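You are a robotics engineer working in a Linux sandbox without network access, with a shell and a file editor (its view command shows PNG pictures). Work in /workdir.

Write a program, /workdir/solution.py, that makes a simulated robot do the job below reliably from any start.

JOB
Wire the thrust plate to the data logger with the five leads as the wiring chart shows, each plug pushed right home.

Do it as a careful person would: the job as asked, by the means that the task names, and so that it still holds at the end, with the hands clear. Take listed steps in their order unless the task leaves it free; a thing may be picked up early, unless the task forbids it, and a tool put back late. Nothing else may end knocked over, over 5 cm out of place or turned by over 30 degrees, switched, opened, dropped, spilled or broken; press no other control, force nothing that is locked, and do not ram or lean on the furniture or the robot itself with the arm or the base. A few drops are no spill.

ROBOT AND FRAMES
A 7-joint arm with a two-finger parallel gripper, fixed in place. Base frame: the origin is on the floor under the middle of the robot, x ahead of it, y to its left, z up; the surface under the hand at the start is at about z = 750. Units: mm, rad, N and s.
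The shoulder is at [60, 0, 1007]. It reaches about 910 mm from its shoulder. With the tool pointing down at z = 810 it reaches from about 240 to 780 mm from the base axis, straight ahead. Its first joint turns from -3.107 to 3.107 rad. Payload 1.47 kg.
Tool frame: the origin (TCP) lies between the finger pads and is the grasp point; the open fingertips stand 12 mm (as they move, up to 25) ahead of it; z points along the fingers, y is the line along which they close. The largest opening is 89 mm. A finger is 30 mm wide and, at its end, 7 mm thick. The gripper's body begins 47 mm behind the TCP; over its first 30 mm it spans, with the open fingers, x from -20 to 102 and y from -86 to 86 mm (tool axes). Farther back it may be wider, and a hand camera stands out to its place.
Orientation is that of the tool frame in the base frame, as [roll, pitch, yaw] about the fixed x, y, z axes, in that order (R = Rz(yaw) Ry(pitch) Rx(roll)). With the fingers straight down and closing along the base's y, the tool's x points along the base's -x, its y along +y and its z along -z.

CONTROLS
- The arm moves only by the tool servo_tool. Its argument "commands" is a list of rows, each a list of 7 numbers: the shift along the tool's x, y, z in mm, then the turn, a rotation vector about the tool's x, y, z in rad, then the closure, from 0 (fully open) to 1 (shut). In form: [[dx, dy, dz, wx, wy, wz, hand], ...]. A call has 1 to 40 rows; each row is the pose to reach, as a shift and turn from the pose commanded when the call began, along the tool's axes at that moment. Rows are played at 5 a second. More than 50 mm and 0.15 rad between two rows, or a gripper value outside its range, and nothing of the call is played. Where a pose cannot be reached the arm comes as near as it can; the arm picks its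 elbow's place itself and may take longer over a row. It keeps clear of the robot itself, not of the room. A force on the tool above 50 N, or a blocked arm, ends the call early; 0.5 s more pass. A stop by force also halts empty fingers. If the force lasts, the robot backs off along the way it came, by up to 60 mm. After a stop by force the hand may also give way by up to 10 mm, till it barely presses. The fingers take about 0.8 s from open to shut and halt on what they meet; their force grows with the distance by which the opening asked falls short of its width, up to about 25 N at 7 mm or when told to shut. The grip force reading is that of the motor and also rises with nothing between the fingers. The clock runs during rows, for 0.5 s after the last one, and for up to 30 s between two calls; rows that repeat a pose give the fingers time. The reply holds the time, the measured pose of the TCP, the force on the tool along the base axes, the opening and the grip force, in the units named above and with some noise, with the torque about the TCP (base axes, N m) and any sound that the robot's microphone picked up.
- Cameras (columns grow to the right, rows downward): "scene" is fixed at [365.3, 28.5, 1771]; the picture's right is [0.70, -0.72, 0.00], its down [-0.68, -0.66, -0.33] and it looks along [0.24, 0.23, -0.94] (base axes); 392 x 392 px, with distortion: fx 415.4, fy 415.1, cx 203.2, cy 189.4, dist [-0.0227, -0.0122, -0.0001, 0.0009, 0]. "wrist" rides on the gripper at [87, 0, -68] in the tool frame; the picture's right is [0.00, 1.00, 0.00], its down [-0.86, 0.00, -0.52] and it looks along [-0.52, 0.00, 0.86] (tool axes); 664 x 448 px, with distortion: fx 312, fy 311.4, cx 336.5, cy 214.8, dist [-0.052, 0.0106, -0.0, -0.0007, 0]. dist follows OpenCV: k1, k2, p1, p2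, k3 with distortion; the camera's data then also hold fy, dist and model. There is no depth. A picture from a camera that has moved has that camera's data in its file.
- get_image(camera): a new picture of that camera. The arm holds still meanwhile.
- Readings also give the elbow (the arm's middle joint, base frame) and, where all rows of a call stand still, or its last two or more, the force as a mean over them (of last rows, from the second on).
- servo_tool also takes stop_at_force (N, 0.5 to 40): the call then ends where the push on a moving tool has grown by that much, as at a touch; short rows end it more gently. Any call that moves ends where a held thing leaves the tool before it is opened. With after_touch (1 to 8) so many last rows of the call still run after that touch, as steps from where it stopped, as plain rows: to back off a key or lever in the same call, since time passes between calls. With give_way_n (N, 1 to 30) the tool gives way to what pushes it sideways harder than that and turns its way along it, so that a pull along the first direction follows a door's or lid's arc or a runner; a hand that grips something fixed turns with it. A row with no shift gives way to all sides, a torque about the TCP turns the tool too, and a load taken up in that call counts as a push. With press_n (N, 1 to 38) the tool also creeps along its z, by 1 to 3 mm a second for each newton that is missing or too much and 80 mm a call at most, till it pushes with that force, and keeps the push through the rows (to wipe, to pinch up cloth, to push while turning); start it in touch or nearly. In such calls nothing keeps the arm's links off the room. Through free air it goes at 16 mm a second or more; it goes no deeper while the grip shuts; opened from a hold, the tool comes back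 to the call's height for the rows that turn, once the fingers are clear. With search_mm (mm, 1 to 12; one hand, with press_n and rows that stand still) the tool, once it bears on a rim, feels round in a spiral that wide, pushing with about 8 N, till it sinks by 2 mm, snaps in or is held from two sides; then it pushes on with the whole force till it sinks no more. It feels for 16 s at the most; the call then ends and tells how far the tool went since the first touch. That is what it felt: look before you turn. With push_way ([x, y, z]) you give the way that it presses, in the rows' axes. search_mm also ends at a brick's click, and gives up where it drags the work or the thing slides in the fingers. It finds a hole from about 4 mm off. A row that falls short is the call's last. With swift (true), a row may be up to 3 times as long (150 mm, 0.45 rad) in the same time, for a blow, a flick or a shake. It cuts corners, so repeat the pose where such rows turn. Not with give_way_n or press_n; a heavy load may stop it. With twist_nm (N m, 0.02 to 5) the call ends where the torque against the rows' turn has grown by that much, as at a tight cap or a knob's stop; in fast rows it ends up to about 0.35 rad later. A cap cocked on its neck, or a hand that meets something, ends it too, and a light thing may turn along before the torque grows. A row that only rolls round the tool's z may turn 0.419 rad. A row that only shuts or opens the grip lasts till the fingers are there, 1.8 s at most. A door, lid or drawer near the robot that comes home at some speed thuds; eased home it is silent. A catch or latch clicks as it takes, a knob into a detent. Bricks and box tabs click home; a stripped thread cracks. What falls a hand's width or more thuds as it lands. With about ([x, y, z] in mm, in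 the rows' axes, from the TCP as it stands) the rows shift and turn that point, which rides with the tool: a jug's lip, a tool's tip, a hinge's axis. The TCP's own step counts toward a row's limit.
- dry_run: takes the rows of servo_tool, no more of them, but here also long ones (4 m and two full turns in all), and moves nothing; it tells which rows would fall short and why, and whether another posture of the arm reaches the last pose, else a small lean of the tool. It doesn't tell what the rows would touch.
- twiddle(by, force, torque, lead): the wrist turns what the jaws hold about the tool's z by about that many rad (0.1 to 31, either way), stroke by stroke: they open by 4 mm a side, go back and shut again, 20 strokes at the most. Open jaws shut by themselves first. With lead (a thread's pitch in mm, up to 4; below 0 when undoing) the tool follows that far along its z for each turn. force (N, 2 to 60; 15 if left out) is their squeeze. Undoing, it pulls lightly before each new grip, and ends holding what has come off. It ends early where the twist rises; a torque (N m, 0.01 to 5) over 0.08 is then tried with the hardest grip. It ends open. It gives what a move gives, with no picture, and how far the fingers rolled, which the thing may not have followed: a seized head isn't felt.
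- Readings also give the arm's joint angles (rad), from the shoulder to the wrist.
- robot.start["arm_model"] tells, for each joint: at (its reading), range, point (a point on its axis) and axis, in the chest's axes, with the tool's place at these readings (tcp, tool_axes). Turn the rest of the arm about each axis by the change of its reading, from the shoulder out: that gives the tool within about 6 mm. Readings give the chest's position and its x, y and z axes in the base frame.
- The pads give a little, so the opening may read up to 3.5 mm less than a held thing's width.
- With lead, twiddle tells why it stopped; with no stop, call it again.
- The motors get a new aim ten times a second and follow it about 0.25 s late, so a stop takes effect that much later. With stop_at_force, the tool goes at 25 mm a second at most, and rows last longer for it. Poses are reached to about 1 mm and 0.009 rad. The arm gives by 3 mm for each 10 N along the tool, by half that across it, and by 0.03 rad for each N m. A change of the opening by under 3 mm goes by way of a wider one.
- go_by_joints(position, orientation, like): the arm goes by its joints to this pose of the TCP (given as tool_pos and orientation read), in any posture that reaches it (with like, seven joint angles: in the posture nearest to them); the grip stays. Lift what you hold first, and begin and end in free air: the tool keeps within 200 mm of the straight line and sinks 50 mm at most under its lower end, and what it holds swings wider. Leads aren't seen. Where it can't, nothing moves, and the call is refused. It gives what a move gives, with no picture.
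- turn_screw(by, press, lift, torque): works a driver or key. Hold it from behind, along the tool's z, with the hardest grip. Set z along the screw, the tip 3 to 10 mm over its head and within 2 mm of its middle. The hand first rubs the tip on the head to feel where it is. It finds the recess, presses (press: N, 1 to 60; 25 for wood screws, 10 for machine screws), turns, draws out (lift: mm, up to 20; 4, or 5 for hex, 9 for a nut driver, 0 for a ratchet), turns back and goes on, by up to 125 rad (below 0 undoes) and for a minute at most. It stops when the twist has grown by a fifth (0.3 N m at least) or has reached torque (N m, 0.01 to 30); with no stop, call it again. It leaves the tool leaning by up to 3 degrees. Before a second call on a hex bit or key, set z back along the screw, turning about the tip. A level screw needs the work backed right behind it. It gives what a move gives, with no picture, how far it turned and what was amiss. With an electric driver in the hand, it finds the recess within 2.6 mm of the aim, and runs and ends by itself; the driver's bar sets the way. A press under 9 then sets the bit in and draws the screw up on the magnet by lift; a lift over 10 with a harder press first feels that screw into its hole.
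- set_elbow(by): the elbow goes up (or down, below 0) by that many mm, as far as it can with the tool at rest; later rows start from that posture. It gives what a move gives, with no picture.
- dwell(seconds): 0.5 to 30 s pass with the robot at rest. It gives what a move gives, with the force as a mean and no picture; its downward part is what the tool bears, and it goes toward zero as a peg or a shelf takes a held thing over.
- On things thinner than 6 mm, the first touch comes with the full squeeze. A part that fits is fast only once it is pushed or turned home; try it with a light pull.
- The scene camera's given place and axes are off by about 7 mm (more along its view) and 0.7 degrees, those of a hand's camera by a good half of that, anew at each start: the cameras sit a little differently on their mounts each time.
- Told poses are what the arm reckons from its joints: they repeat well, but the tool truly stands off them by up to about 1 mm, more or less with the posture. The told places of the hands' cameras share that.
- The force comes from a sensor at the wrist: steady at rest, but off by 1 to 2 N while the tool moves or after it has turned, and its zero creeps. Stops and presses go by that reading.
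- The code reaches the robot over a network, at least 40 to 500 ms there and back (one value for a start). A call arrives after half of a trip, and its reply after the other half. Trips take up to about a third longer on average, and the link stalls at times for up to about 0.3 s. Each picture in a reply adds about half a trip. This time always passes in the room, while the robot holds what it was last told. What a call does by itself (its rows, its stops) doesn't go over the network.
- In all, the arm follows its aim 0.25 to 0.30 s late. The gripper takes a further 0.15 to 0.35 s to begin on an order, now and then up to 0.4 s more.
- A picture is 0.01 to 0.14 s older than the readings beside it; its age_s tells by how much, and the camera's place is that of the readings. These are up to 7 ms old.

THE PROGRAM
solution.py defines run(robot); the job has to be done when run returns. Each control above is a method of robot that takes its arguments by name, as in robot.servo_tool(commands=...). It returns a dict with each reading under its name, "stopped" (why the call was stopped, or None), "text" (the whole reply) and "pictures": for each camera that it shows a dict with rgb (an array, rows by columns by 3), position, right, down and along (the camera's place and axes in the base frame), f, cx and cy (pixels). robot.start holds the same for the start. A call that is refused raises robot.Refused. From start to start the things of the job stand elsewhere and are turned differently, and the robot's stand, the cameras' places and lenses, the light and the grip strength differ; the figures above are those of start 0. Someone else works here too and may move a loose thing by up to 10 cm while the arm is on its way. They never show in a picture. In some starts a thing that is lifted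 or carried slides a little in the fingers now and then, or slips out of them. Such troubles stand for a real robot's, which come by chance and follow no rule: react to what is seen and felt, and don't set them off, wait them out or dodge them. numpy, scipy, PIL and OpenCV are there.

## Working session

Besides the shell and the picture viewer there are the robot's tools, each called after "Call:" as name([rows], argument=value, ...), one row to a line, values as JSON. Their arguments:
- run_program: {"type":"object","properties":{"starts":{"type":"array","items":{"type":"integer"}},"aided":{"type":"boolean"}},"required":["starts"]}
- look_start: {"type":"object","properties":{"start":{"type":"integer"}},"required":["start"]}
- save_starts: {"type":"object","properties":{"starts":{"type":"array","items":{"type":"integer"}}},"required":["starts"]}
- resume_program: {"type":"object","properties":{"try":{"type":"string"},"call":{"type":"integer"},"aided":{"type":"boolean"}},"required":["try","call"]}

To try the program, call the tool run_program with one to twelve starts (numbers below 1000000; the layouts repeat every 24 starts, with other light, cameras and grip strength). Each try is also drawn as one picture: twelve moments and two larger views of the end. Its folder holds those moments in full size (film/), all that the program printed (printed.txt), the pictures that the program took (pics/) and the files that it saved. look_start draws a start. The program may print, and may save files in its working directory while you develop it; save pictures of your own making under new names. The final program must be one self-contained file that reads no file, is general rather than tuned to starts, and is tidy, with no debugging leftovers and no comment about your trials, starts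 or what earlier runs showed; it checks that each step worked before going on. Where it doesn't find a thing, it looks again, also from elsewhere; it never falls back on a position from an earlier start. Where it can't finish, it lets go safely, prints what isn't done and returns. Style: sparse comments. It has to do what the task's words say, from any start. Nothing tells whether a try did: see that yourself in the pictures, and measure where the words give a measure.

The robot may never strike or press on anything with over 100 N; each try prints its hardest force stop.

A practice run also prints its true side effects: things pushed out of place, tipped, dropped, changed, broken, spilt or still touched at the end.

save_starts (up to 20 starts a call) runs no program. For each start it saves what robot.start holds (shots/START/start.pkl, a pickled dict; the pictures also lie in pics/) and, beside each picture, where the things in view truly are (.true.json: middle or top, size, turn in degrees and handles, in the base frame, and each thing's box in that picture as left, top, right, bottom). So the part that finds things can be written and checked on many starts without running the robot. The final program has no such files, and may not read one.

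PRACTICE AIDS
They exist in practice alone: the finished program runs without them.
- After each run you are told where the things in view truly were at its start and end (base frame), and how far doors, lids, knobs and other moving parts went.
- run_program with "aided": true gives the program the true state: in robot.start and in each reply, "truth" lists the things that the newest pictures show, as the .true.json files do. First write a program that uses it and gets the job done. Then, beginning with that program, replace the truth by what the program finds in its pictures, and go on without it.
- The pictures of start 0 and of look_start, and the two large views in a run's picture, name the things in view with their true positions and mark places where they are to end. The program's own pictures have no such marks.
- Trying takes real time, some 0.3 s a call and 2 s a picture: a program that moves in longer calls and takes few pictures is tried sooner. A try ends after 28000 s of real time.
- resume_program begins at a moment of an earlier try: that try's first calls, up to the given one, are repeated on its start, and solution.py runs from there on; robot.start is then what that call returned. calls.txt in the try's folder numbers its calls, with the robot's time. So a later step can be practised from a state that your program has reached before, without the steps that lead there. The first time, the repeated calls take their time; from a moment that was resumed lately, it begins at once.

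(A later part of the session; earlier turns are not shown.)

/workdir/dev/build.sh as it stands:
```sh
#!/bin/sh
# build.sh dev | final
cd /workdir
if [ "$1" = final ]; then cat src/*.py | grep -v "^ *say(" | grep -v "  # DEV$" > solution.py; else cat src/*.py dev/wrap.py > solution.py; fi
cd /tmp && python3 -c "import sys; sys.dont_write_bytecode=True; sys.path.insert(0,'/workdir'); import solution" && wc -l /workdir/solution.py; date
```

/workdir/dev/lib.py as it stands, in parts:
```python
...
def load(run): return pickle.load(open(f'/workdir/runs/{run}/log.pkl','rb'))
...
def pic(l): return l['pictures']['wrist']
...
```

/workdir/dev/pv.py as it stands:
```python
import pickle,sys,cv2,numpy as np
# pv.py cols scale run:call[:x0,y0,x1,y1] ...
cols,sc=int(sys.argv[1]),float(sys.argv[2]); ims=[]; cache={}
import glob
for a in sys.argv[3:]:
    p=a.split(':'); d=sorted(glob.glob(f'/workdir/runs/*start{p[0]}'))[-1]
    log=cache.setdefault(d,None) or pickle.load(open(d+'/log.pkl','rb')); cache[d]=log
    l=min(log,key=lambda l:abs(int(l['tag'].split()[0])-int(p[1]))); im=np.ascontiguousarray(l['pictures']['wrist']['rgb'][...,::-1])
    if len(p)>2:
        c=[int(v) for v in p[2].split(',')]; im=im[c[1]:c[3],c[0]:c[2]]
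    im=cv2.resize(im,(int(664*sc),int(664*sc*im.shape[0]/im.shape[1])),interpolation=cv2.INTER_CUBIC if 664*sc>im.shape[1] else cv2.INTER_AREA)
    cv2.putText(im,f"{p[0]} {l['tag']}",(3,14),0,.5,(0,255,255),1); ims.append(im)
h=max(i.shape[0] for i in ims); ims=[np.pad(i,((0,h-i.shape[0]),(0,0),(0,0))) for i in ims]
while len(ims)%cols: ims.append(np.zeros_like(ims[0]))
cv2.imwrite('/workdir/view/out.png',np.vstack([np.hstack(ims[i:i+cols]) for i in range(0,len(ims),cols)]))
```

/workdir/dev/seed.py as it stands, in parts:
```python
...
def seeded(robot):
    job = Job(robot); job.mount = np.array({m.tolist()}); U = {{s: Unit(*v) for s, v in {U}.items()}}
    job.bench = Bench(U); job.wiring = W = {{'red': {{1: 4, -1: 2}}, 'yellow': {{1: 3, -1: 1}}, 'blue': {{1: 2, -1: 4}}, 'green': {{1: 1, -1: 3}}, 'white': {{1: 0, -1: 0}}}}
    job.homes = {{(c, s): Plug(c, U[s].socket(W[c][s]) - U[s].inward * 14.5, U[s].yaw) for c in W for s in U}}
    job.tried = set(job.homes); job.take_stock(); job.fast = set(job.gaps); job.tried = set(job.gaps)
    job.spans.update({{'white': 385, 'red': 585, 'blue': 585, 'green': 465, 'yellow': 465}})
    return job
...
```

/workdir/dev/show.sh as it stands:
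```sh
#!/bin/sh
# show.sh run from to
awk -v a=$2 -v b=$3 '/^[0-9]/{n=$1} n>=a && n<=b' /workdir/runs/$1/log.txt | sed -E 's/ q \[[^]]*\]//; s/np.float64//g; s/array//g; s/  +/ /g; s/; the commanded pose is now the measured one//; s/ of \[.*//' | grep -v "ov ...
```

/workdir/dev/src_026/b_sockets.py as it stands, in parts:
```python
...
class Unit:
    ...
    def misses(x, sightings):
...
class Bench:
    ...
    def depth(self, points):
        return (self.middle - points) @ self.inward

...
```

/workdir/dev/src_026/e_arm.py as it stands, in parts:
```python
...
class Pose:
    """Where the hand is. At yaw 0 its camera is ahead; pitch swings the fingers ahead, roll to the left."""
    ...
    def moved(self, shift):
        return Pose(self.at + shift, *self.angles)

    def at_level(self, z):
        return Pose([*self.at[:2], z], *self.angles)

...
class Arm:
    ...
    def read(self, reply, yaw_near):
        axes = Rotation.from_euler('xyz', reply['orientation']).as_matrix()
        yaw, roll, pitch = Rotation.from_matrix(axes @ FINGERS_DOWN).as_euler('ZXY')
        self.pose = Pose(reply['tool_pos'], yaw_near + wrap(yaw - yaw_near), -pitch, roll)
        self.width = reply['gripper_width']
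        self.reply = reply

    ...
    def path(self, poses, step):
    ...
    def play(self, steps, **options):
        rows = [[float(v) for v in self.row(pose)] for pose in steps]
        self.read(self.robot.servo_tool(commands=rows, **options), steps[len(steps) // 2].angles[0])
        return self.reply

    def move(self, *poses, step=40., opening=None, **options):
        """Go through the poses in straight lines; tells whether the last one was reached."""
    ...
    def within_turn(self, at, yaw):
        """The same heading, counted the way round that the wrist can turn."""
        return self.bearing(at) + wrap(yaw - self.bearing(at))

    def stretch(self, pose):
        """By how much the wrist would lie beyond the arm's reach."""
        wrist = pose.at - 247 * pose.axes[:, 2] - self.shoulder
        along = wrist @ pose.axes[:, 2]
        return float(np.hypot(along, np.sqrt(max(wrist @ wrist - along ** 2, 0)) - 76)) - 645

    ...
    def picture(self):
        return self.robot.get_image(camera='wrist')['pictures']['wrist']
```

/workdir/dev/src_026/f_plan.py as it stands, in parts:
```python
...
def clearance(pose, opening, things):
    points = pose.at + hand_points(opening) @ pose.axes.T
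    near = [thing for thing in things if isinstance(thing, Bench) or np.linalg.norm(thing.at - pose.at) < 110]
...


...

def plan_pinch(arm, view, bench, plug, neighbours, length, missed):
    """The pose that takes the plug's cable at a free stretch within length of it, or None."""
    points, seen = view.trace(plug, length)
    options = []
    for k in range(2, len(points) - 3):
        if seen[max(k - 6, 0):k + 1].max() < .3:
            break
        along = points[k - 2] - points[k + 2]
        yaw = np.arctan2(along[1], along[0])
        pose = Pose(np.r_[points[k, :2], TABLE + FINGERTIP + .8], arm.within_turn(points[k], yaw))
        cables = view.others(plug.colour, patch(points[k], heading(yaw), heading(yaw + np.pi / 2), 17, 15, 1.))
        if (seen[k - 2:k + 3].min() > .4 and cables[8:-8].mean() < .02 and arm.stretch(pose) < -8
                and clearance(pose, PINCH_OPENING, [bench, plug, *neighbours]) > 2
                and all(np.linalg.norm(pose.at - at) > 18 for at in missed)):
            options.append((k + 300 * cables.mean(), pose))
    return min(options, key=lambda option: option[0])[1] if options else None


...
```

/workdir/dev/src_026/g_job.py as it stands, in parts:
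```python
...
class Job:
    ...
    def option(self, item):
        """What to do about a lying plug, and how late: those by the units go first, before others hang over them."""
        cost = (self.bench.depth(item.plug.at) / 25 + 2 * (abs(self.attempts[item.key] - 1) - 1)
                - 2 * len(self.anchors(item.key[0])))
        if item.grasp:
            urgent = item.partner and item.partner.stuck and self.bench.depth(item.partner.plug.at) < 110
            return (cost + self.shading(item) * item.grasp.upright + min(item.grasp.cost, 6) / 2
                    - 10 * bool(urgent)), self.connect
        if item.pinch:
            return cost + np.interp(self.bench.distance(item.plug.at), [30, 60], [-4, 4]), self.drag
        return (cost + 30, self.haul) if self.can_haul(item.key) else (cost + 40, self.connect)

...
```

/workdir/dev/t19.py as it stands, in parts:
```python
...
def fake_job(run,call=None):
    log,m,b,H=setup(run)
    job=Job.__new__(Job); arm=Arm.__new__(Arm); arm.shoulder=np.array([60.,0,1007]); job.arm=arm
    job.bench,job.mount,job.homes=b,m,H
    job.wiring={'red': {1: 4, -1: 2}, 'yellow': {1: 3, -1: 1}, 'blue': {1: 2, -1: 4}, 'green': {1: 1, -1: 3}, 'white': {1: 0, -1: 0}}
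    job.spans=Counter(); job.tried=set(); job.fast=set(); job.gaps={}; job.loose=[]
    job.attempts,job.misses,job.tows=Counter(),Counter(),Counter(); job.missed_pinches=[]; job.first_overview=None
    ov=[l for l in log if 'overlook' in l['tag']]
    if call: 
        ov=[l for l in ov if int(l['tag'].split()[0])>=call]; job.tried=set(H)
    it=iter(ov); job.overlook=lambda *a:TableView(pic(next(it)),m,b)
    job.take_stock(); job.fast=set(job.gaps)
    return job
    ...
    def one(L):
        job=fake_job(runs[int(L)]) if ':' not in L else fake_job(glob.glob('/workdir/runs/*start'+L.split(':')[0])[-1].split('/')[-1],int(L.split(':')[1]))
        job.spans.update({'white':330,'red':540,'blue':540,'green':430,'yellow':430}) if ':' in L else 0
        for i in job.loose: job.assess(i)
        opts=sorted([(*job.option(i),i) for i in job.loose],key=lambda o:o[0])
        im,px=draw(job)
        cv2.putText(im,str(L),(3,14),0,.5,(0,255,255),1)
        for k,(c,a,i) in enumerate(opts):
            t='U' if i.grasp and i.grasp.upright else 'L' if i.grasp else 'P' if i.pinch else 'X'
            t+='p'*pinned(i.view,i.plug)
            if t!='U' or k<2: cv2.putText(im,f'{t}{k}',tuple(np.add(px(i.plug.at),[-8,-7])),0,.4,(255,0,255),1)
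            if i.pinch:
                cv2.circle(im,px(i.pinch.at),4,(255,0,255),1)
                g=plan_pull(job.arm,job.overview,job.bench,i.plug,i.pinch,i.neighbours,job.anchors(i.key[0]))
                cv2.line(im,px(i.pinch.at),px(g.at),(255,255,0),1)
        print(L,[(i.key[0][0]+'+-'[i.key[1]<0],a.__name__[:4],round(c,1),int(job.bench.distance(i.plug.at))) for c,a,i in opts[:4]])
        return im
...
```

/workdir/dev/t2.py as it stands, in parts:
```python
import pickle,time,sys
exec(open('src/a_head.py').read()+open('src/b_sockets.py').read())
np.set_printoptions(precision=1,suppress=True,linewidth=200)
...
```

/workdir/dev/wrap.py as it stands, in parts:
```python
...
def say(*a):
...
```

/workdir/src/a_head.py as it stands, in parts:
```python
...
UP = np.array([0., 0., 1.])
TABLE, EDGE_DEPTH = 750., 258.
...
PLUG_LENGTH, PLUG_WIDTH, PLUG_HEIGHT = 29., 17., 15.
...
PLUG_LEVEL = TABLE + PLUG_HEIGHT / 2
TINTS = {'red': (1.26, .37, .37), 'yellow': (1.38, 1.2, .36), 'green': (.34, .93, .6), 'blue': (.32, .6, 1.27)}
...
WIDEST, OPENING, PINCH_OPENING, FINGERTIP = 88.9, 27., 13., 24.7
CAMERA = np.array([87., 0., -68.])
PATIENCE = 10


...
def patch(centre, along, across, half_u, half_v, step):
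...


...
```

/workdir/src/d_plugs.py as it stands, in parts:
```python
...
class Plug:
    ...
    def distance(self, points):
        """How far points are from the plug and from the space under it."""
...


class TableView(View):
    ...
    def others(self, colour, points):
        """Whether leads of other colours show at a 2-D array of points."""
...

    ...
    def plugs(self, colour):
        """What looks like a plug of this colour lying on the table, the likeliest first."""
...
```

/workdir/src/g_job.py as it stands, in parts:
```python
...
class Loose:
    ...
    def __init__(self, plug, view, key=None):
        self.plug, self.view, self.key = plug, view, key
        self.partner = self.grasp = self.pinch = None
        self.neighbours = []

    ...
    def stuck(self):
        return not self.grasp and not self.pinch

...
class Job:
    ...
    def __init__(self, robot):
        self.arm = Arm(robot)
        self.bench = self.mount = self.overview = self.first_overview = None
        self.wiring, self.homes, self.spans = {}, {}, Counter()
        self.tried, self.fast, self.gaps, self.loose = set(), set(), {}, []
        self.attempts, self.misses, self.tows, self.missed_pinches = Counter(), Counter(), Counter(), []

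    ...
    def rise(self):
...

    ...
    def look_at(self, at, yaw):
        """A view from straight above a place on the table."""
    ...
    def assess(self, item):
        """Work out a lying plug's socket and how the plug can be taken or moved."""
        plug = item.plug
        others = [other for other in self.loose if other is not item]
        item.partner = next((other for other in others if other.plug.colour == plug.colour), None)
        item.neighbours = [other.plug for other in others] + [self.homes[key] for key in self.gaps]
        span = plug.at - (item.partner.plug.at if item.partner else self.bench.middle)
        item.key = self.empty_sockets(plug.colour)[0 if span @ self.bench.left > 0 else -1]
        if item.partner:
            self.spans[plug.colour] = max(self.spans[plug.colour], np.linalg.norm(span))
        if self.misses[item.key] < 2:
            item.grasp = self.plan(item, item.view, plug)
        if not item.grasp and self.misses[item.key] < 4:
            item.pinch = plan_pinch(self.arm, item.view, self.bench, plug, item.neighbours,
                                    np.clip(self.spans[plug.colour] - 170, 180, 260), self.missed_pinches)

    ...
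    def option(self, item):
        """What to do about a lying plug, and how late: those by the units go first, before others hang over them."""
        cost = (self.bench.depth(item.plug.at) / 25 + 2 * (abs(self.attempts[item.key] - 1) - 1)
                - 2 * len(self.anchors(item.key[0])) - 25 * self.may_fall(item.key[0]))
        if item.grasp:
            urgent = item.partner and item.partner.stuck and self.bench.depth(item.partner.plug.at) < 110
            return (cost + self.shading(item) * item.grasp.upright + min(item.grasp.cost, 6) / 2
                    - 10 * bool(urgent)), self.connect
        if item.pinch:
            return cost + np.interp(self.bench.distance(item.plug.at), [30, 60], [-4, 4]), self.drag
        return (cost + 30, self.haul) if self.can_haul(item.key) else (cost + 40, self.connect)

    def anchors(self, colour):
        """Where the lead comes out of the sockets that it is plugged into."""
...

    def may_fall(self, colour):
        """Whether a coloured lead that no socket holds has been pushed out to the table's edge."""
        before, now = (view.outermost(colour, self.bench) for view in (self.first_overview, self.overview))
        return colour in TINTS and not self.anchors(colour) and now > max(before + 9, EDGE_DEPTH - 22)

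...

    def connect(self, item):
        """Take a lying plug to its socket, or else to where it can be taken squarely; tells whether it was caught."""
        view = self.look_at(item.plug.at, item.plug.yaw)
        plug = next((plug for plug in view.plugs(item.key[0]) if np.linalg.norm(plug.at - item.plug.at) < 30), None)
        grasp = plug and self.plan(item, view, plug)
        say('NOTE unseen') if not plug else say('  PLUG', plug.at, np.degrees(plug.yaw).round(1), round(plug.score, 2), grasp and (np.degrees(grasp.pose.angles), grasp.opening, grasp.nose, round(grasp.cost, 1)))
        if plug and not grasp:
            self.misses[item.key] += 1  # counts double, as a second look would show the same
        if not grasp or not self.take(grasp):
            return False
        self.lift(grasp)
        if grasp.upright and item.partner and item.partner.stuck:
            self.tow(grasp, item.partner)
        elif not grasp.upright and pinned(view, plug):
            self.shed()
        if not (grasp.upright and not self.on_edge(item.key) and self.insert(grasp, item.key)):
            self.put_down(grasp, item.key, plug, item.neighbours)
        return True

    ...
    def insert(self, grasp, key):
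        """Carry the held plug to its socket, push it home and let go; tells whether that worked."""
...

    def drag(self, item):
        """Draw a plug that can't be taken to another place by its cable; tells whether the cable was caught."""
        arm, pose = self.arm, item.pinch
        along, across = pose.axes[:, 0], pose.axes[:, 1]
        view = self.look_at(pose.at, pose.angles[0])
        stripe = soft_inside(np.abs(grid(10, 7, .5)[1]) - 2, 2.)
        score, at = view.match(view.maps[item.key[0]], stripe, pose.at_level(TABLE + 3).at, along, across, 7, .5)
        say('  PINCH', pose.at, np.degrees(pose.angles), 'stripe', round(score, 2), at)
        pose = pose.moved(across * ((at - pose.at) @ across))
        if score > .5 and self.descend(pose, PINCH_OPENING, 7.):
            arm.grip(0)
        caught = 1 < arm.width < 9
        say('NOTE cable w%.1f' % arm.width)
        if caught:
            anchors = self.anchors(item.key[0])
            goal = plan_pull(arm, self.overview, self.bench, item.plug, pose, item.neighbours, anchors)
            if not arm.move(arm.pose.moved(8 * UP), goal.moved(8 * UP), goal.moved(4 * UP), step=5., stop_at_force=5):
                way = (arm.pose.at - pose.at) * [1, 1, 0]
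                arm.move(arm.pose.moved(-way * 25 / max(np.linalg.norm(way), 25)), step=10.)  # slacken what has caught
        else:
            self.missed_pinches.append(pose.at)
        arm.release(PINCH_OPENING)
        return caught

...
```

```bash
cd /workdir; grep -n -i "lean\|askew\|upright" dev/src_014/*.py | cut -c1-200 | head -20; for r in 019 021 022 023 026 027; do python3 dev/sum.py $r; done | grep TOW | cut -c1-130; cat dev/seed.py; cat dev/x_seed.py
```

```text
dev/src_014/c_chart.py:42:    """The upright rows of five evenly spaced tiles, from left to right."""
dev/src_014/f_plan.py:28:        self.upright = pose.angles[2] == 0
dev/src_014/f_plan.py:59:    """The best grasp of a lying plug, or None. An upright one reaches the socket; a leaning one holds the plug askew."""
dev/src_014/f_plan.py:62:    for lean, pitch, opening in product((0, .08, .13, .18, .25, .31), (.17, .04, .3, .38, .45, .53, .6), (OPENING, 23)):
dev/src_014/f_plan.py:63:        cost = 3 * (lean > 0) + 9 * lean ** 2 + 1.5 * abs(pitch - .17) + .6 * (opening < OPENING)
dev/src_014/f_plan.py:66:        height, cable = lowest_height(view, plug, straddle(plug, yaw, pitch, lean * away, TABLE), opening)
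dev/src_014/f_plan.py:67:        grasp = Grasp(straddle(plug, yaw, pitch, lean * away, height), opening, plug)
dev/src_014/f_plan.py:68:        poses = [grasp.pose] + [grasp.placing(home)] * int(grasp.upright)
dev/src_014/f_plan.py:69:        area = pad_area(pitch, TABLE + PLUG_HEIGHT - height - np.sin(lean) * PLUG_WIDTH / 2)
dev/src_014/f_plan.py:73:        if area > (90 if grasp.upright else 60) and stretch < -3 and fixed > 1.3 and loose > -1.5:
dev/src_014/g_job.py:156:            return (cost + self.shading(item) * item.grasp.upright + min(item.grasp.cost, 6) / 2 - 2 * far_end_in
dev/src_014/g_job.py:190:        if grasp.upright and item.partner and item.partner.stuck:
dev/src_014/g_job.py:192:        if not (grasp.upright and self.insert(grasp, item.key)):
019_start239 996s w+@13 PUTDOWN | w+@26 TOW | r+@44 PINCH cable w2.9 | r+@54 | r-@70 PUTDOWN | r-@83 PINCH | [87 descend>move STOP
019_start243 687s w+@13 | r+@29 PUTDOWN | r+@43 | r-@59 PUTDOWN | r-@73 | w-@93 PINCH | [97 descend>move STOP the force on the too
019_start244 477s r+@13 nograsp | r+@17 nograsp | r-@21 TOW | r+@40 PUTDOWN | w+@53 | w-@68 | g+@83 | b-@98 PUTDOWN | b-@111 | g-@
019_start256 855s w-@13 PUTDOWN | w-@26 | r+@41 PUTDOWN | w+@54 PINCH | [58 descend>move STOP the force on the tool change] | w+@6
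021_start263 516s w+@13 PUTDOWN | w+@26 TOW | r+@44 PINCH cable w3.2 | w-@54 PINCH | [58 descend>move STOP the force on the tool c
021_start280 462s w-@13 PUTDOWN | w-@26 TOW | w+@43 | r+@58 PUTDOWN | b+@71 | g+@87 | r+@102 | r-@118 | g-@133 | b-@149 | y-@164 |
021_start287 470s w+@13 PUTDOWN | w+@26 TOW | r+@44 PINCH cable w2.4 | w-@54 PINCH cable w3.6 | w-@64 | [68 descend>move STOP the 
022_start316 606s r+@13 nograsp | r+@17 nograsp | w+@21 | w-@37 PINCH cable w3.0 | w-@47 | r-@62 TOW | r+@82 PUTDOWN | g+@95 | b-@
022_start319 432s w+@13 PUTDOWN | w-@27 PINCH | [31 descend>move STOP the force on the tool change] cable w0.0 | w+@35 TOW | w-@53
023_start328 452s w-@13 PUTDOWN | w-@26 TOW | w+@43 | r+@58 PUTDOWN | b+@71 | g+@87 | r+@102 | r-@118 | g-@133 | b-@149 | y-@164 |
023_start335 563s w+@13 PUTDOWN | w+@26 TOW | r+@44 PINCH cable w3.2 | w-@54 PINCH | [58 descend>move STOP the force on the tool c
023_start340 473s r+@13 nograsp | w+@17 | w-@33 PINCH | [37 descend>move STOP the force on the tool change] cable w2.7 | w-@43 pus
026_start359 927s w+@13 PUTDOWN | w+@26 TOW | r+@44 PINCH cable w3.1 | w-@54 PINCH | [58 descend>move STOP the force on the tool c
026_start364 579s r+@13 nograsp | w-@17 PUTDOWN | w-@30 | r-@45 TOW | r+@65 PINCH cable w3.5 | w+@76 | b-@91 PUTDOWN | b-@104 | g-
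027_start383 500s w+@13 PUTDOWN | w+@26 TOW | r+@44 PINCH cable w2.9 | w-@54 push[-3.3 -0.6  4. ]NO | [68 insert>wedged STOP the f
027_start407 520s w+@13 PUTDOWN | w+@26 TOW | r+@44 PINCH cable w3.5 | r+@54 | r-@70 PINCH | [74 descend>move STOP the force on th
027_start431 656s w+@13 PUTDOWN | w+@26 TOW | r+@44 PINCH cable w3.6 | r+@54 | r-@70 | [74 descend>move STOP the force on the tool
027_start455 1235s w+@13 PUTDOWN | w+@26 TOW | r+@44 PINCH cable w3.2 | r+@54 | y-@70 | r-@85 | [89 descend>move STOP the force on
# seed.py run steps [extra.py] : solution.py that resumes a run with its calibration
from lib import *
log,m,b,H=setup(sys.argv[1])
U={s:(u.origin.tolist(),float(u.yaw),s) for s,u in b.units.items()}
code=f'''
def seeded(robot):
    job = Job(robot); job.mount = np.array({m.tolist()}); U = {{s: Unit(*v) for s, v in {U}.items()}}
    job.bench = Bench(U); job.wiring = W = {{'red': {{1: 4, -1: 2}}, 'yellow': {{1: 3, -1: 1}}, 'blue': {{1: 2, -1: 4}}, 'green': {{1: 1, -1: 3}}, 'white': {{1: 0, -1: 0}}}}
    job.homes = {{(c, s): Plug(c, U[s].socket(W[c][s]) - U[s].inward * 14.5, U[s].yaw) for c in W for s in U}}
    job.tried = set(job.homes); job.take_stock(); job.fast = set(job.gaps); job.tried = set(job.gaps)
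    job.spans.update({{'white': 385, 'red': 585, 'blue': 585, 'green': 465, 'yellow': 465}})
    return job
def _run(robot):
    job = seeded(robot)
    for _ in range({sys.argv[2]}):
        if not (job.undone() and job.next_step()): break
        job.take_stock()
        say('  STOCK', {{k: round(g, 1) for k, g in job.gaps.items()}}, [(i.plug.colour, round(i.plug.score, 2)) for i in job.loose])
    print(job.undone())
'''
src=''.join(open(f).read() for f in sorted(glob.glob('/workdir/src/*.py'))+['/workdir/dev/wrap.py'])
open('/workdir/solution.py','w').write(src+code+''.join(open(f).read() for f in sys.argv[3:]))
def _run(robot):
    job = Job(robot); job.survey(); job.tried = set(job.homes); job.take_stock(); job.fast = set(job.gaps); job.tried = set(job.gaps)
    job.spans.update({'white': 385, 'red': 585, 'blue': 585, 'green': 465, 'yellow': 465})
    for _ in range(STEPS):
        if not (job.undone() and job.next_step()): break
        job.take_stock()
        say('  STOCK', {k: round(g, 1) for k, g in job.gaps.items()}, [(i.plug.colour, round(i.plug.score, 2)) for i in job.loose])
    print(job.undone())
STEPS = 14
```

```bash
cd /workdir; dev/show.sh 027_start455 26 54 200 | grep -v PIC | cut -c1-300; python3 dev/pv.py 2 1.05 455:26 455:37 455:44 455:54
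```

```text
 STOCK {} [('red', 0.91), ('red', 0.9), ('yellow', 0.89), ('yellow', 0.86), ('green', 0.97), ('green', 0.95), ('blue', 0.93), ('blue', 0.89), ('white', 0.95), ('white', 0.94)]
 CHOOSE ('white', 1) connect [496.5 372.9 757.5] 96.0
 PLUG [495.8 371.3 757.5] 96.6 0.92 (([96.6, 9.7, -0. ]), 27.0, ([19.5, -0. , 24.9]), (1.0))
29 descend>move t 64.8 [496.5 362.5 870. ] [96.7 9.6 -0. ] F [-0.1 0.2 -0.1] w 27.2 
30 descend>move t 69.4 [497.1 361.8 778.3] [96.7 9.6 -0. ] F [-0.2 -0.1 0.1] w 27.2 
31 take>grip t 70.8 [496.8 361.8 779.6] [96.7 9.6 -0. ] F [-0.3 -0.1 0.6] w 17.2 
32 lift>move t 72.3 [496.9 361.6 829.4] [96.7 9.6 -0. ] F [-0.5 -0.5 -0.2] w 17.2 
34 tow>move t 73.9 [445.5 318.3 830.4] [109.7 9.8 0.1] F [ 0.2 -0.2 -0.1] w 17.2 
35 tow>move t 81.3 [389.1 468.3 829.8] [110.2 9.7 0.1] F [ 0.1 0. -0.1] w 17.2 
36 insert>move t 90.7 [514.8 296.5 830.2] [0.4 9.9 0.2] F [-0.4 -0.3 -0.3] w 17.2 
38 insert>move t 92.3 [536.5 295. 805.5] [-0.2 9.6 -0. ] F [-0.9 -0.4 -0.2] w 17.2 
39 push_home>push t 101.5 [558.6 295.6 807. ] [-0.2 8. -0.3] F [-1.8 -0.3 0.1] w 16.8 stopped in row 2: it sank and bears again, or is held from two sides {'the tool went since the first touch': [6.5,
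 PUSH ('white', 1) off [ 1.2 -0.2 0.8] snap
40 let_go>grip t 102.9 [558.6 295.7 807.1] [-0.2 8. -0.3] F [-0.7 0.2 -0.2] w 26.8 
41 let_go>move t 104.6 [554.3 295.2 874.3] [-0.2 8. -0.3] F [-0.5 -0.1 0. ] w 26.8 
43 overlook>jump t 110.8 [ 407.9 255.2 1096. ] [-0.3 20. -0.1] F [-0.5 -0.1 0. ] w 26.8 
 STOCK {('white', 1): (0.0)} [('red', 0.94), ('red', 0.9), ('yellow', 0.89), ('yellow', 0.86), ('green', 0.97), ('green', 0.94), ('blue', 0.93), ('blue', 0.9), ('white', 0.97)]
 CHOOSE ('red', 1) drag [562.9 560. 757.5] 86.0
 PINCH [520. 379. 775.5] [57.2 0. 0. ] stripe 0.99 [523.8 384.9 753. ]
47 descend>move t 119.5 [520.1 379.5 870.9] [57.2 -0. 0.1] F [-0.8 0. 0.4] w 12.8 
48 descend>move t 124.3 [519.6 378.2 774.4] [57.2 -0. 0.1] F [ 0.2 -0.2 0. ] w 12.8 
49 drag>grip t 126.0 [519.7 378.1 774.4] [57.2 -0. 0.1] F [ 0.3 -0.1 0.2] w 3.2 
NOTE cable w3.2
50 drag>move t 132.8 [408.5 312.4 779.9] [57.2 -0. 0.1] F [ 0.2 0.8 -0.1] w 3.2 
51 release>grip t 134.2 [408.5 312.4 780. ] [57.2 -0. 0.1] F [ 0.1 0.4 -0.3] w 13.2 
52 rise>move t 135.8 [408.6 312.6 875. ] [57.2 0.1 -0. ] F [0.2 0.2 0. ] w 13.2 
 STOCK {('white', 1): (0.0)} [('red', 0.94), ('red', 0.93), ('yellow', 0.89), ('yellow', 0.85), ('green', 0.97), ('green', 0.94), ('blue', 0.93), ('blue', 0.9), ('white', 0.97)]
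 CHOOSE ('red', 1) connect [521.1 466.4 757.5] 52.0
```

View /workdir/view/out.png

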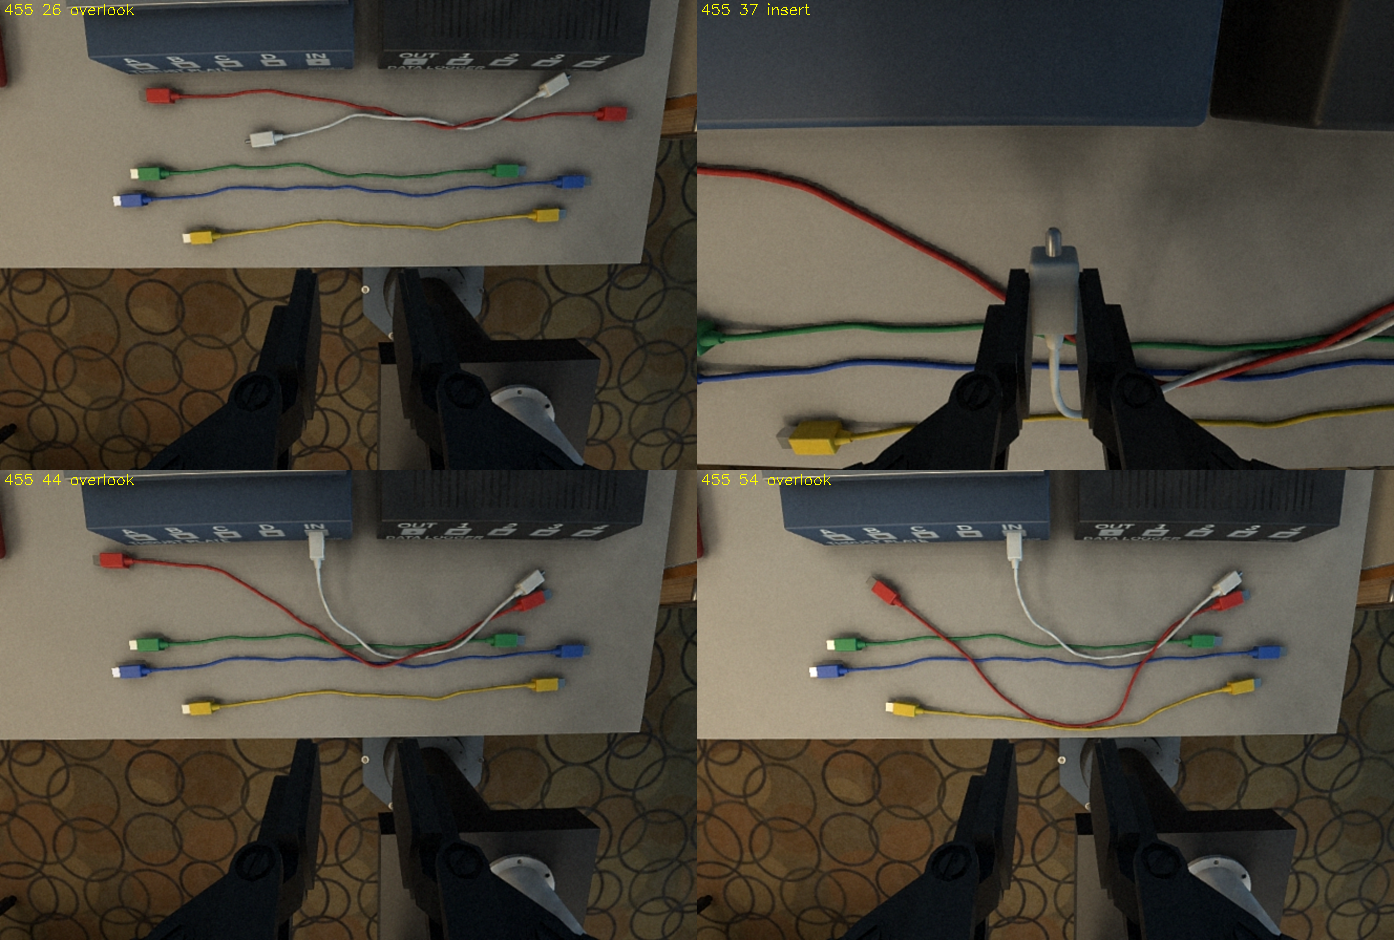

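```bash
cd /workdir/dev; cat > x_slide.py <<'E'
def _run(robot):
    job = seeded(robot); arm = job.arm
    get = lambda c: min((i for i in job.loose if i.plug.colour == c), key=lambda i: i.plug.at[1]).plug
    plug, other = get('red'), get('white')
    view = job.look_at(plug.at, plug.yaw)
    plug, other = [min(view.plugs(p.colour), key=lambda q: np.linalg.norm(q.at - p.at)) for p in (plug, other)]
    print(plug.at, np.degrees(plug.yaw), other.at, np.degrees(other.yaw))
    way = plug.across * np.sign((plug.at - other.at) @ plug.across)
    pose = Pose(plug.at + way + (PLUG_HEIGHT / 2 + FINGERTIP) * UP, arm.within_turn(plug.at, plug.yaw))
    arm.move(pose.at_level(TABLE + 120), opening=0)
    arm.move(pose.moved(-3 * UP), step=5., stop_at_force=3)
    arm.picture()
    arm.play(arm.path([arm.pose.moved(30 * way)], 3.), press_n=4)
    arm.picture()
    job.rise()
    view = job.look_at(plug.at, plug.yaw)
    plug, other = [min(view.plugs(p.colour), key=lambda q: np.linalg.norm(q.at - p.at)) for p in (plug, other)]
    print(plug.at, np.degrees(plug.yaw), other.at, np.degrees(other.yaw))
E
python3 seed.py 027_start455 0 x_slide.py; grep -n "^7[0-9] \|^6[5-9] " ../runs/027_start455/calls.txt | cut -c1-100
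```

```text
65:65 163.5 s servo_tool
66:66 164.9 s servo_tool
67:67 166.6 s servo_tool
68:68 169.4 s servo_tool
69:69 170.3 s go_by_joints
70:70 170.4 s get_image
71:71 177.3 s servo_tool
72:72 177.4 s get_image
73:73 179.2 s servo_tool
74:74 183.9 s servo_tool
75:75 185.3 s servo_tool
76:76 186.8 s servo_tool
77:77 186.8 s get_image
78:78 194.7 s servo_tool
79:79 194.8 s get_image
```

Call:
resume_program(try="027_start455", call=69)

```text
start 455: the program ran to its end; ended at 191 s after 13 calls; force stops 0; side effects: none; picture: runs/028_start455/film.png
truly, at the start (base frame, mm): white lead middle [521.0, 181.0, 755.0]; white plug middle [528.0, 372.0, 757.0], turned 176.0 degrees; white plug middle [564.0, 3.0, 758.0], turned 34.0 degrees; red lead middle [533.0, 208.0, 753.0]; red plug middle [553.0, 499.0, 757.0], turned 177.0 degrees; red plug middle [528.0, -83.0, 757.0], turned 1.0 degrees; green lead middle [455.0, 290.0, 753.0]; green plug middle [456.0, 524.0, 757.0], turned 180.0 degrees; green plug middle [455.0, 55.0, 757.0], turned 0.0 degrees; blue lead middle [431.0, 259.0, 753.0]; blue plug middle [421.0, 553.0, 757.0], turned -178.0 degrees; blue plug middle [441.0, -35.0, 757.0], turned 2.0 degrees; yellow lead middle [383.0, 229.0, 753.0]; yellow plug middle [369.0, 463.0, 757.0], turned -177.0 degrees; yellow plug middle [396.0, -5.0, 757.0], turned 3.0 degrees; mug middle [640.0, -320.0, 972.0], turned -120.0 degrees
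truly, at the end (base frame, mm): white lead middle [469.0, 184.0, 762.0]; white plug middle [567.0, 296.0, 784.0], turned 90.0 degrees; white plug middle [526.0, 28.0, 758.0], turned 42.0 degrees; red lead middle [450.0, 292.0, 759.0]; red plug middle [568.0, 504.0, 785.0], turned 90.0 degrees; red plug middle [495.0, 15.0, 757.0], turned 19.0 degrees; green lead middle [455.0, 290.0, 753.0]; green plug middle [456.0, 524.0, 757.0], turned 180.0 degrees; green plug middle [455.0, 55.0, 757.0], turned 0.0 degrees; blue lead middle [430.0, 259.0, 753.0]; blue plug middle [421.0, 553.0, 757.0], turned -178.0 degrees; blue plug middle [441.0, -35.0, 757.0], turned 2.0 degrees; yellow lead middle [354.0, 222.0, 753.0]; yellow plug middle [368.0, 454.0, 757.0], turned 171.0 degrees; yellow plug middle [395.0, -4.0, 757.0], turned 12.0 degrees
[507.   23.4 757.5] -66.09758218093748 [528.3  28.5 757.5] -49.59528837329294
[493.7  17.  757.5] -72.1893929685459 [526.9  28.1 757.5] -47.55718677578457
```

```bash
cd /workdir; [ -d runs/028_start455 ] && mv runs/028_start455 runs/028_x455; dev/show.sh 028_x455 0 20 200; python3 - <<'E'
import sys; sys.path.insert(0,'dev')
from lib import *
L=load('028_x455'); ims=[np.ascontiguousarray(pic(l)['rgb'][...,::-1]) for l in L[-4:]]
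cv2.imwrite('view/out.png',np.vstack([np.hstack(ims[:2]),np.hstack(ims[2:])]))
E
```

```text
2 overlook>jump t 172.2 [ 407.8 254.6 1096.2] [ 0. 20.1 0.1] F [-0.2 -0.2 -0.1] w 26.8 
3 take_stock>overlook PIC 0
5 look_at PIC 1
6 move t 180.4 [506.5 23.6 870.4] [-66.1 -0. 0.3] F [0. 0.2 0. ] w 0.0 
7 move t 184.7 [505.7 22.6 788.4] [-66.1 -0. -0.2] F [-0.5 0.1 0.4] w 0.0 stopped in row 18: the force on the tool changed by as much as was asked; the commanded pose now lies on the row's line, as fa
8 PIC 2
9 t 187.9 [478.2 9.7 789.4] [-66.1 0.1 -0.1] F [-0.7 -0.7 5.2] w 0.0 
10 PIC 3
11 rise>move t 189.7 [478.2 9.9 873.5] [-66.1 0. -0.1] F [ 0. -0.3 -0.2] w 0.0 
13 look_at PIC 4
CPU 5.281171497
```

View /workdir/view/out.png

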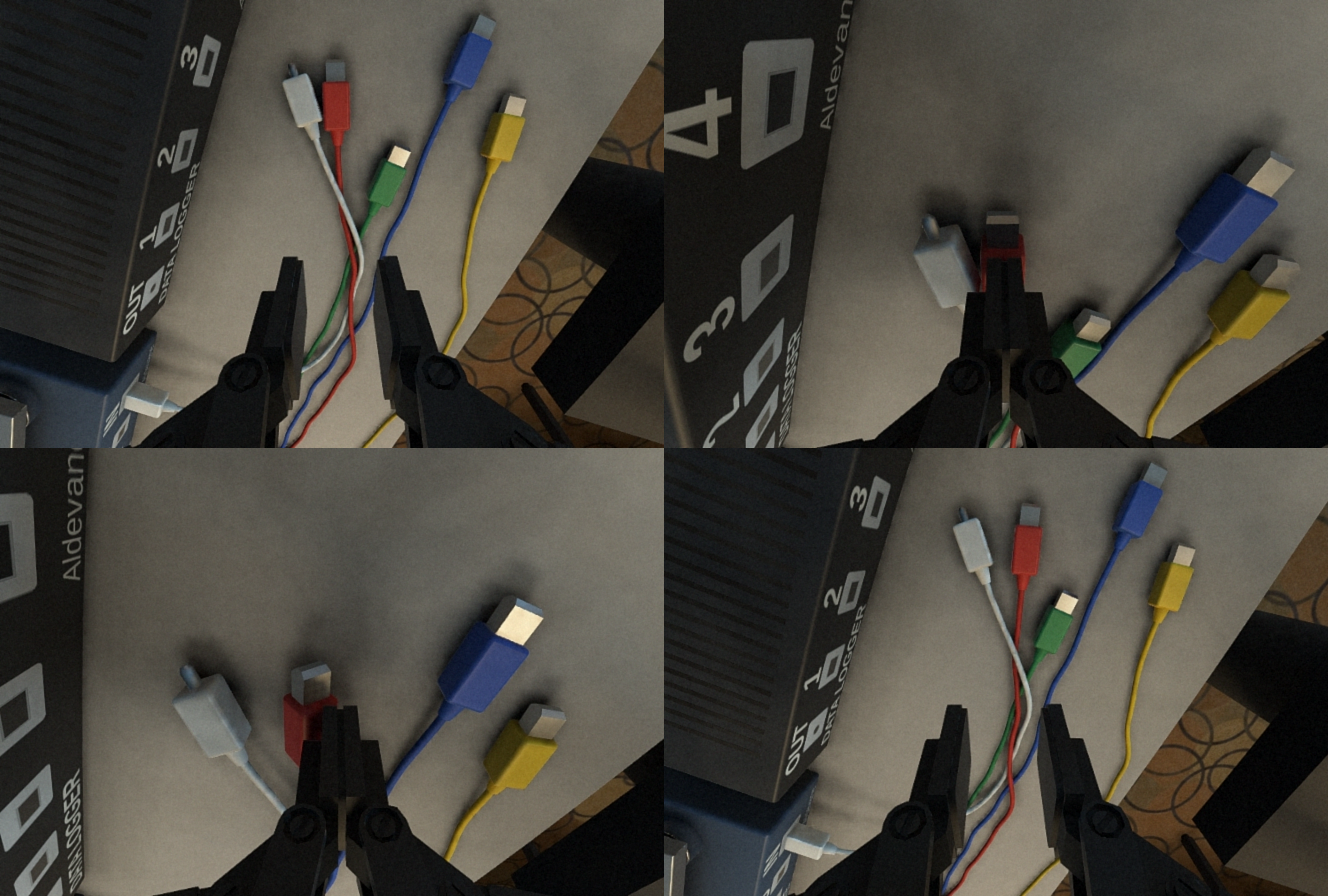

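```bash
cd /workdir; python3 - <<'E'
p='src/f_plan.py'; s=open(p).read()
s=s.replace('''def plan_pinch(arm''','''def plan_slide(arm, view, bench, plug, neighbours):
    """The pose that sets the shut fingers on a plug lying against another, and the way to slide it; or None."""
    outline = patch(plug.at, plug.along * PLUG_LENGTH / 2, plug.across * PLUG_WIDTH / 2, 1, 1, .25)
    lying = [other for other in neighbours if other.at[2] < PLUG_LEVEL + 5]
    nearest = min(lying, key=lambda other: other.distance(outline).min(), default=None)
    if not nearest or nearest.distance(outline).min() > 9:
        return None
    way = plug.across * np.copysign(1, (plug.at - nearest.at) @ plug.across)
    pose = Pose(plug.at + (PLUG_HEIGHT / 2 + FINGERTIP) * UP, arm.within_turn(plug.at, plug.yaw))
    fixed = [bench] + [other for other in neighbours if other not in lying]
    if (all(clearance(at, 0, fixed) > 2 and arm.stretch(at) < -5 for at in (pose, pose.moved(SLIDE * way)))
            and all(other.distance(outline + 15 * way).min() > 5 for other in lying)
            and bench.depth(plug.at + SLIDE * way) < EDGE_DEPTH - 25
            and view.others(plug.colour, patch(plug.at + 7 * UP, plug.along, plug.across, 12, 5, 1.)).mean() < .07):
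        return pose, way
    return None


def plan_pinch(arm''')
open(p,'w').write(s)
p='src/a_head.py'; s=open(p).read()
s=s.replace("PATIENCE = 10\n","SLIDE = 32.\nPATIENCE = 10\n")
open(p,'w').write(s)
p='src/g_job.py'; s=open(p).read()
s=s.replace("self.partner = self.grasp = self.pinch = None","self.partner = self.grasp = self.slide = self.pinch = None")
s=s.replace("return not self.grasp and not self.pinch","return not (self.grasp or self.slide or self.pinch)")
s=s.replace("self.attempts, self.misses, self.tows, self.missed_pinches = Counter(), Counter(), Counter(), []",
"self.attempts, self.misses, self.tows, self.slides = Counter(), Counter(), Counter(), Counter()\n        self.missed_pinches = []")
s=s.replace("""        if not item.grasp and self.misses[item.key] < 4:
""","""        if item.awkward and self.slides[item.key] < 3:
            item.slide = plan_slide(self.arm, item.view, self.bench, plug, item.neighbours)
        if not item.grasp and self.misses[item.key] < 4:
""")
s=s.replace("""                - 2 * len(self.anchors(item.key[0])) - 25 * self.may_fall(item.key[0]))
        if item.grasp:""","""                - 2 * len(self.anchors(item.key[0])))
        if item.slide:
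            return cost - 3 + 3 * self.slides[item.key], self.part
        if item.grasp:""")
s=s.replace("- 10 * bool(urgent)), self.connect","- 10 * bool(urgent) - 25 * self.may_fall(item.key[0])), self.connect")
s=s.replace('''"""Whether a coloured lead that no socket holds has been pushed out to the table's edge."""''','''"""Whether a coloured lead has been pushed out to the table's edge."""''')
s=s.replace("return colour in TINTS and not self.anchors(colour) and now > max","return colour in TINTS and now > max")
s=s.replace('''        view = self.look_at(item.plug.at, item.plug.yaw)
        plug = next((plug for plug in view.plugs(item.key[0]) if np.linalg.norm(plug.at - item.plug.at) < 30), None)
        grasp = plug''','''        view, plug = self.inspect(item)
        grasp = plug''')
s=s.replace('''    def connect(self, item):''','''    def inspect(self, item):
        """A close view of a lying plug, and the plug as found in it."""
        view = self.look_at(item.plug.at, item.plug.yaw)
        near = (plug for plug in view.plugs(item.key[0]) if np.linalg.norm(plug.at - item.plug.at) < 30)
        return view, next(near, None)

    def connect(self, item):''')
s=s.replace('''    def drag(self, item):''','''    def part(self, item):
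        """Slide a plug away from the one beside it with a fingertip; tells whether it was touched."""
        arm = self.arm
        self.slides[item.key] += 1
        view, plug = self.inspect(item)
        pose, way = (plug and plan_slide(arm, view, self.bench, plug, item.neighbours)) or item.slide
        if not arm.move(pose.at_level(TABLE + 120), opening=0):
            return False
        arm.move(pose.moved(-4 * UP), step=5., stop_at_force=3)
        say('NOTE SLIDE %.1f' % (arm.pose.at - pose.at)[2])
        if arm.reply['stopped'] and arm.near(pose, 6., .06):
            arm.play([arm.pose] * 3 + arm.path([arm.pose.moved(SLIDE * way)], 2.5), press_n=4)
            arm.picture()  # DEV
            return True
        return False

    def drag(self, item):''')
open(p,'w').write(s)
p='dev/t19.py'; s=open(p).read()
s=s.replace("job.missed_pinches=[]","job.slides=Counter(); job.missed_pinches=[]").replace("else 'L' if i.grasp","else 'S' if i.slide else 'L' if i.grasp")
open(p,'w').write(s)
E
awk 'length>120' src/*.py | grep -v "say(" ; cd dev; time python3 t19.py 455:54 455:99 455:141 455:167 455:209 359:54 359:64 359:102 407:70 431:70 239:83 256:54
```

```text
455:141 [('r-', 'part', np.float64(-0.4), 114), ('w-', 'part', np.float64(-0.0), 124), ('b-', 'conn', np.float64(5.8), 135), ('y+', 'conn', np.float64(7.3), 214)]
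455:167 [('r-', 'part', np.float64(0.2), 130), ('g-', 'conn', np.float64(3.7), 120), ('w-', 'drag', np.float64(8.0), 151), ('y+', 'conn', np.float64(8.7), 244)]
407:70 [('r-', 'part', np.float64(-2.2), 70), ('g+', 'conn', np.float64(5.9), 126), ('b+', 'conn', np.float64(8.3), 161), ('y-', 'conn', np.float64(8.5), 185)]
431:70 [('r-', 'part', np.float64(-2.0), 75), ('g+', 'conn', np.float64(5.9), 126), ('b+', 'conn', np.float64(8.2), 162), ('y-', 'conn', np.float64(8.7), 186)]
455:54 [('r-', 'part', np.float64(-0.0), 74), ('w-', 'drag', np.float64(2.1), 52), ('g+', 'conn', np.float64(5.9), 125), ('r+', 'conn', np.float64(7.5), 60)]
455:99 [('w-', 'part', np.float64(-2.1), 71), ('g+', 'conn', np.float64(5.9), 125), ('y+', 'conn', np.float64(7.6), 213), ('b+', 'conn', np.float64(7.8), 161)]
455:209 [('r-', 'part', np.float64(-1.9), 77), ('w-', 'conn', np.float64(8.2), 103), ('y+', 'conn', np.float64(8.8), 249)]
359:54 [('r-', 'part', np.float64(0.0), 75), ('w-', 'drag', np.float64(1.6), 50), ('g+', 'conn', np.float64(6.0), 126), ('r+', 'conn', np.float64(7.3), 59)]
359:64 [('r-', 'part', np.float64(-0.7), 58), ('g+', 'conn', np.float64(6.0), 127), ('r+', 'conn', np.float64(7.2), 58), ('b-', 'conn', np.float64(7.5), 141)]
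359:102 [('w-', 'part', np.float64(-1.0), 99), ('r-', 'part', np.float64(0.0), 125), ('g+', 'conn', np.float64(6.3), 127), ('g-', 'conn', np.float64(6.6), 126)]
239:83 [('r-', 'part', np.float64(-2.4), 64), ('w-', 'part', np.float64(-2.2), 69), ('g+', 'conn', np.float64(6.2), 126), ('b-', 'conn', np.float64(7.2), 141)]
256:54 [('w+', 'drag', np.float64(-5.4), 15), ('g+', 'conn', np.float64(5.8), 111), ('r-', 'conn', np.float64(7.0), 77), ('b-', 'conn', np.float64(9.5), 133)]
real	0m42.391s
user	1m8.962s
sys	0m7.559s
```

View /workdir/view/out.png

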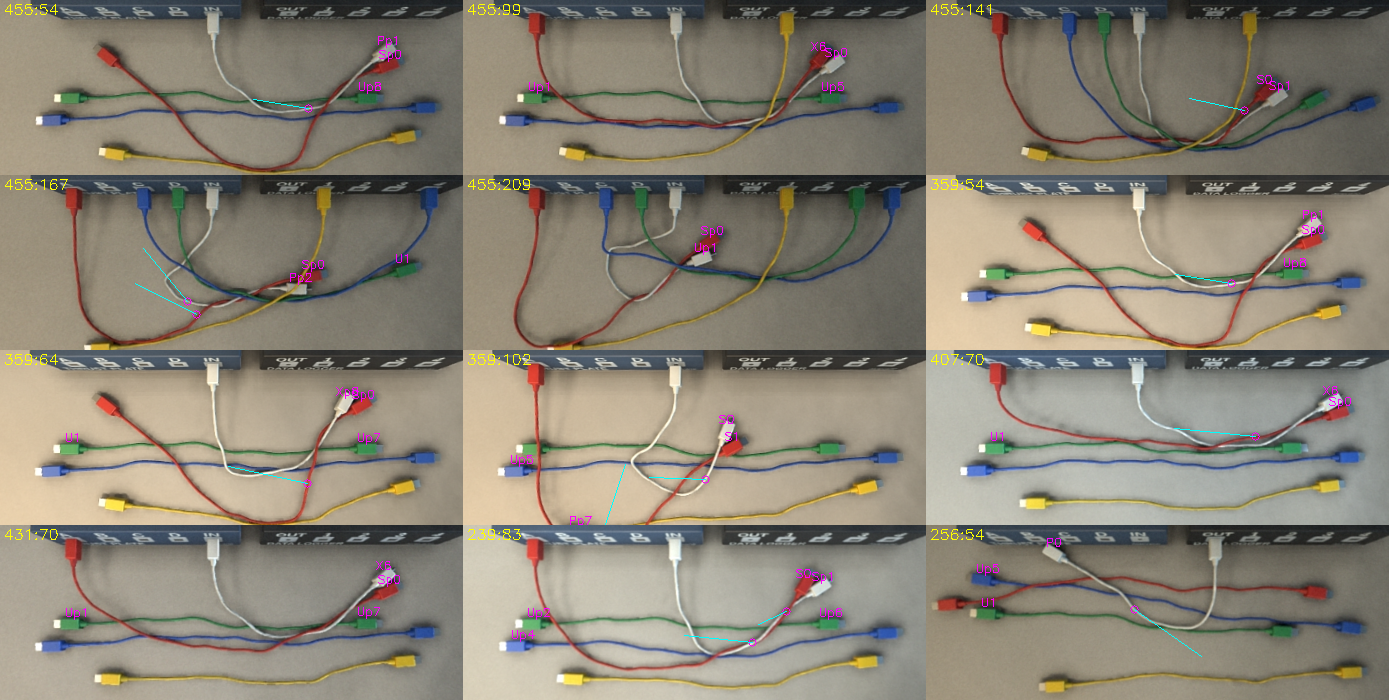

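```bash
cd /workdir/dev; python3 t19.py $(seq 0 23) | sed 's/np.float64//g' | grep -c part; cd ..; dev/build.sh dev
```

```text
0
1273 /workdir/solution.py
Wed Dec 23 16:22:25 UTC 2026
```

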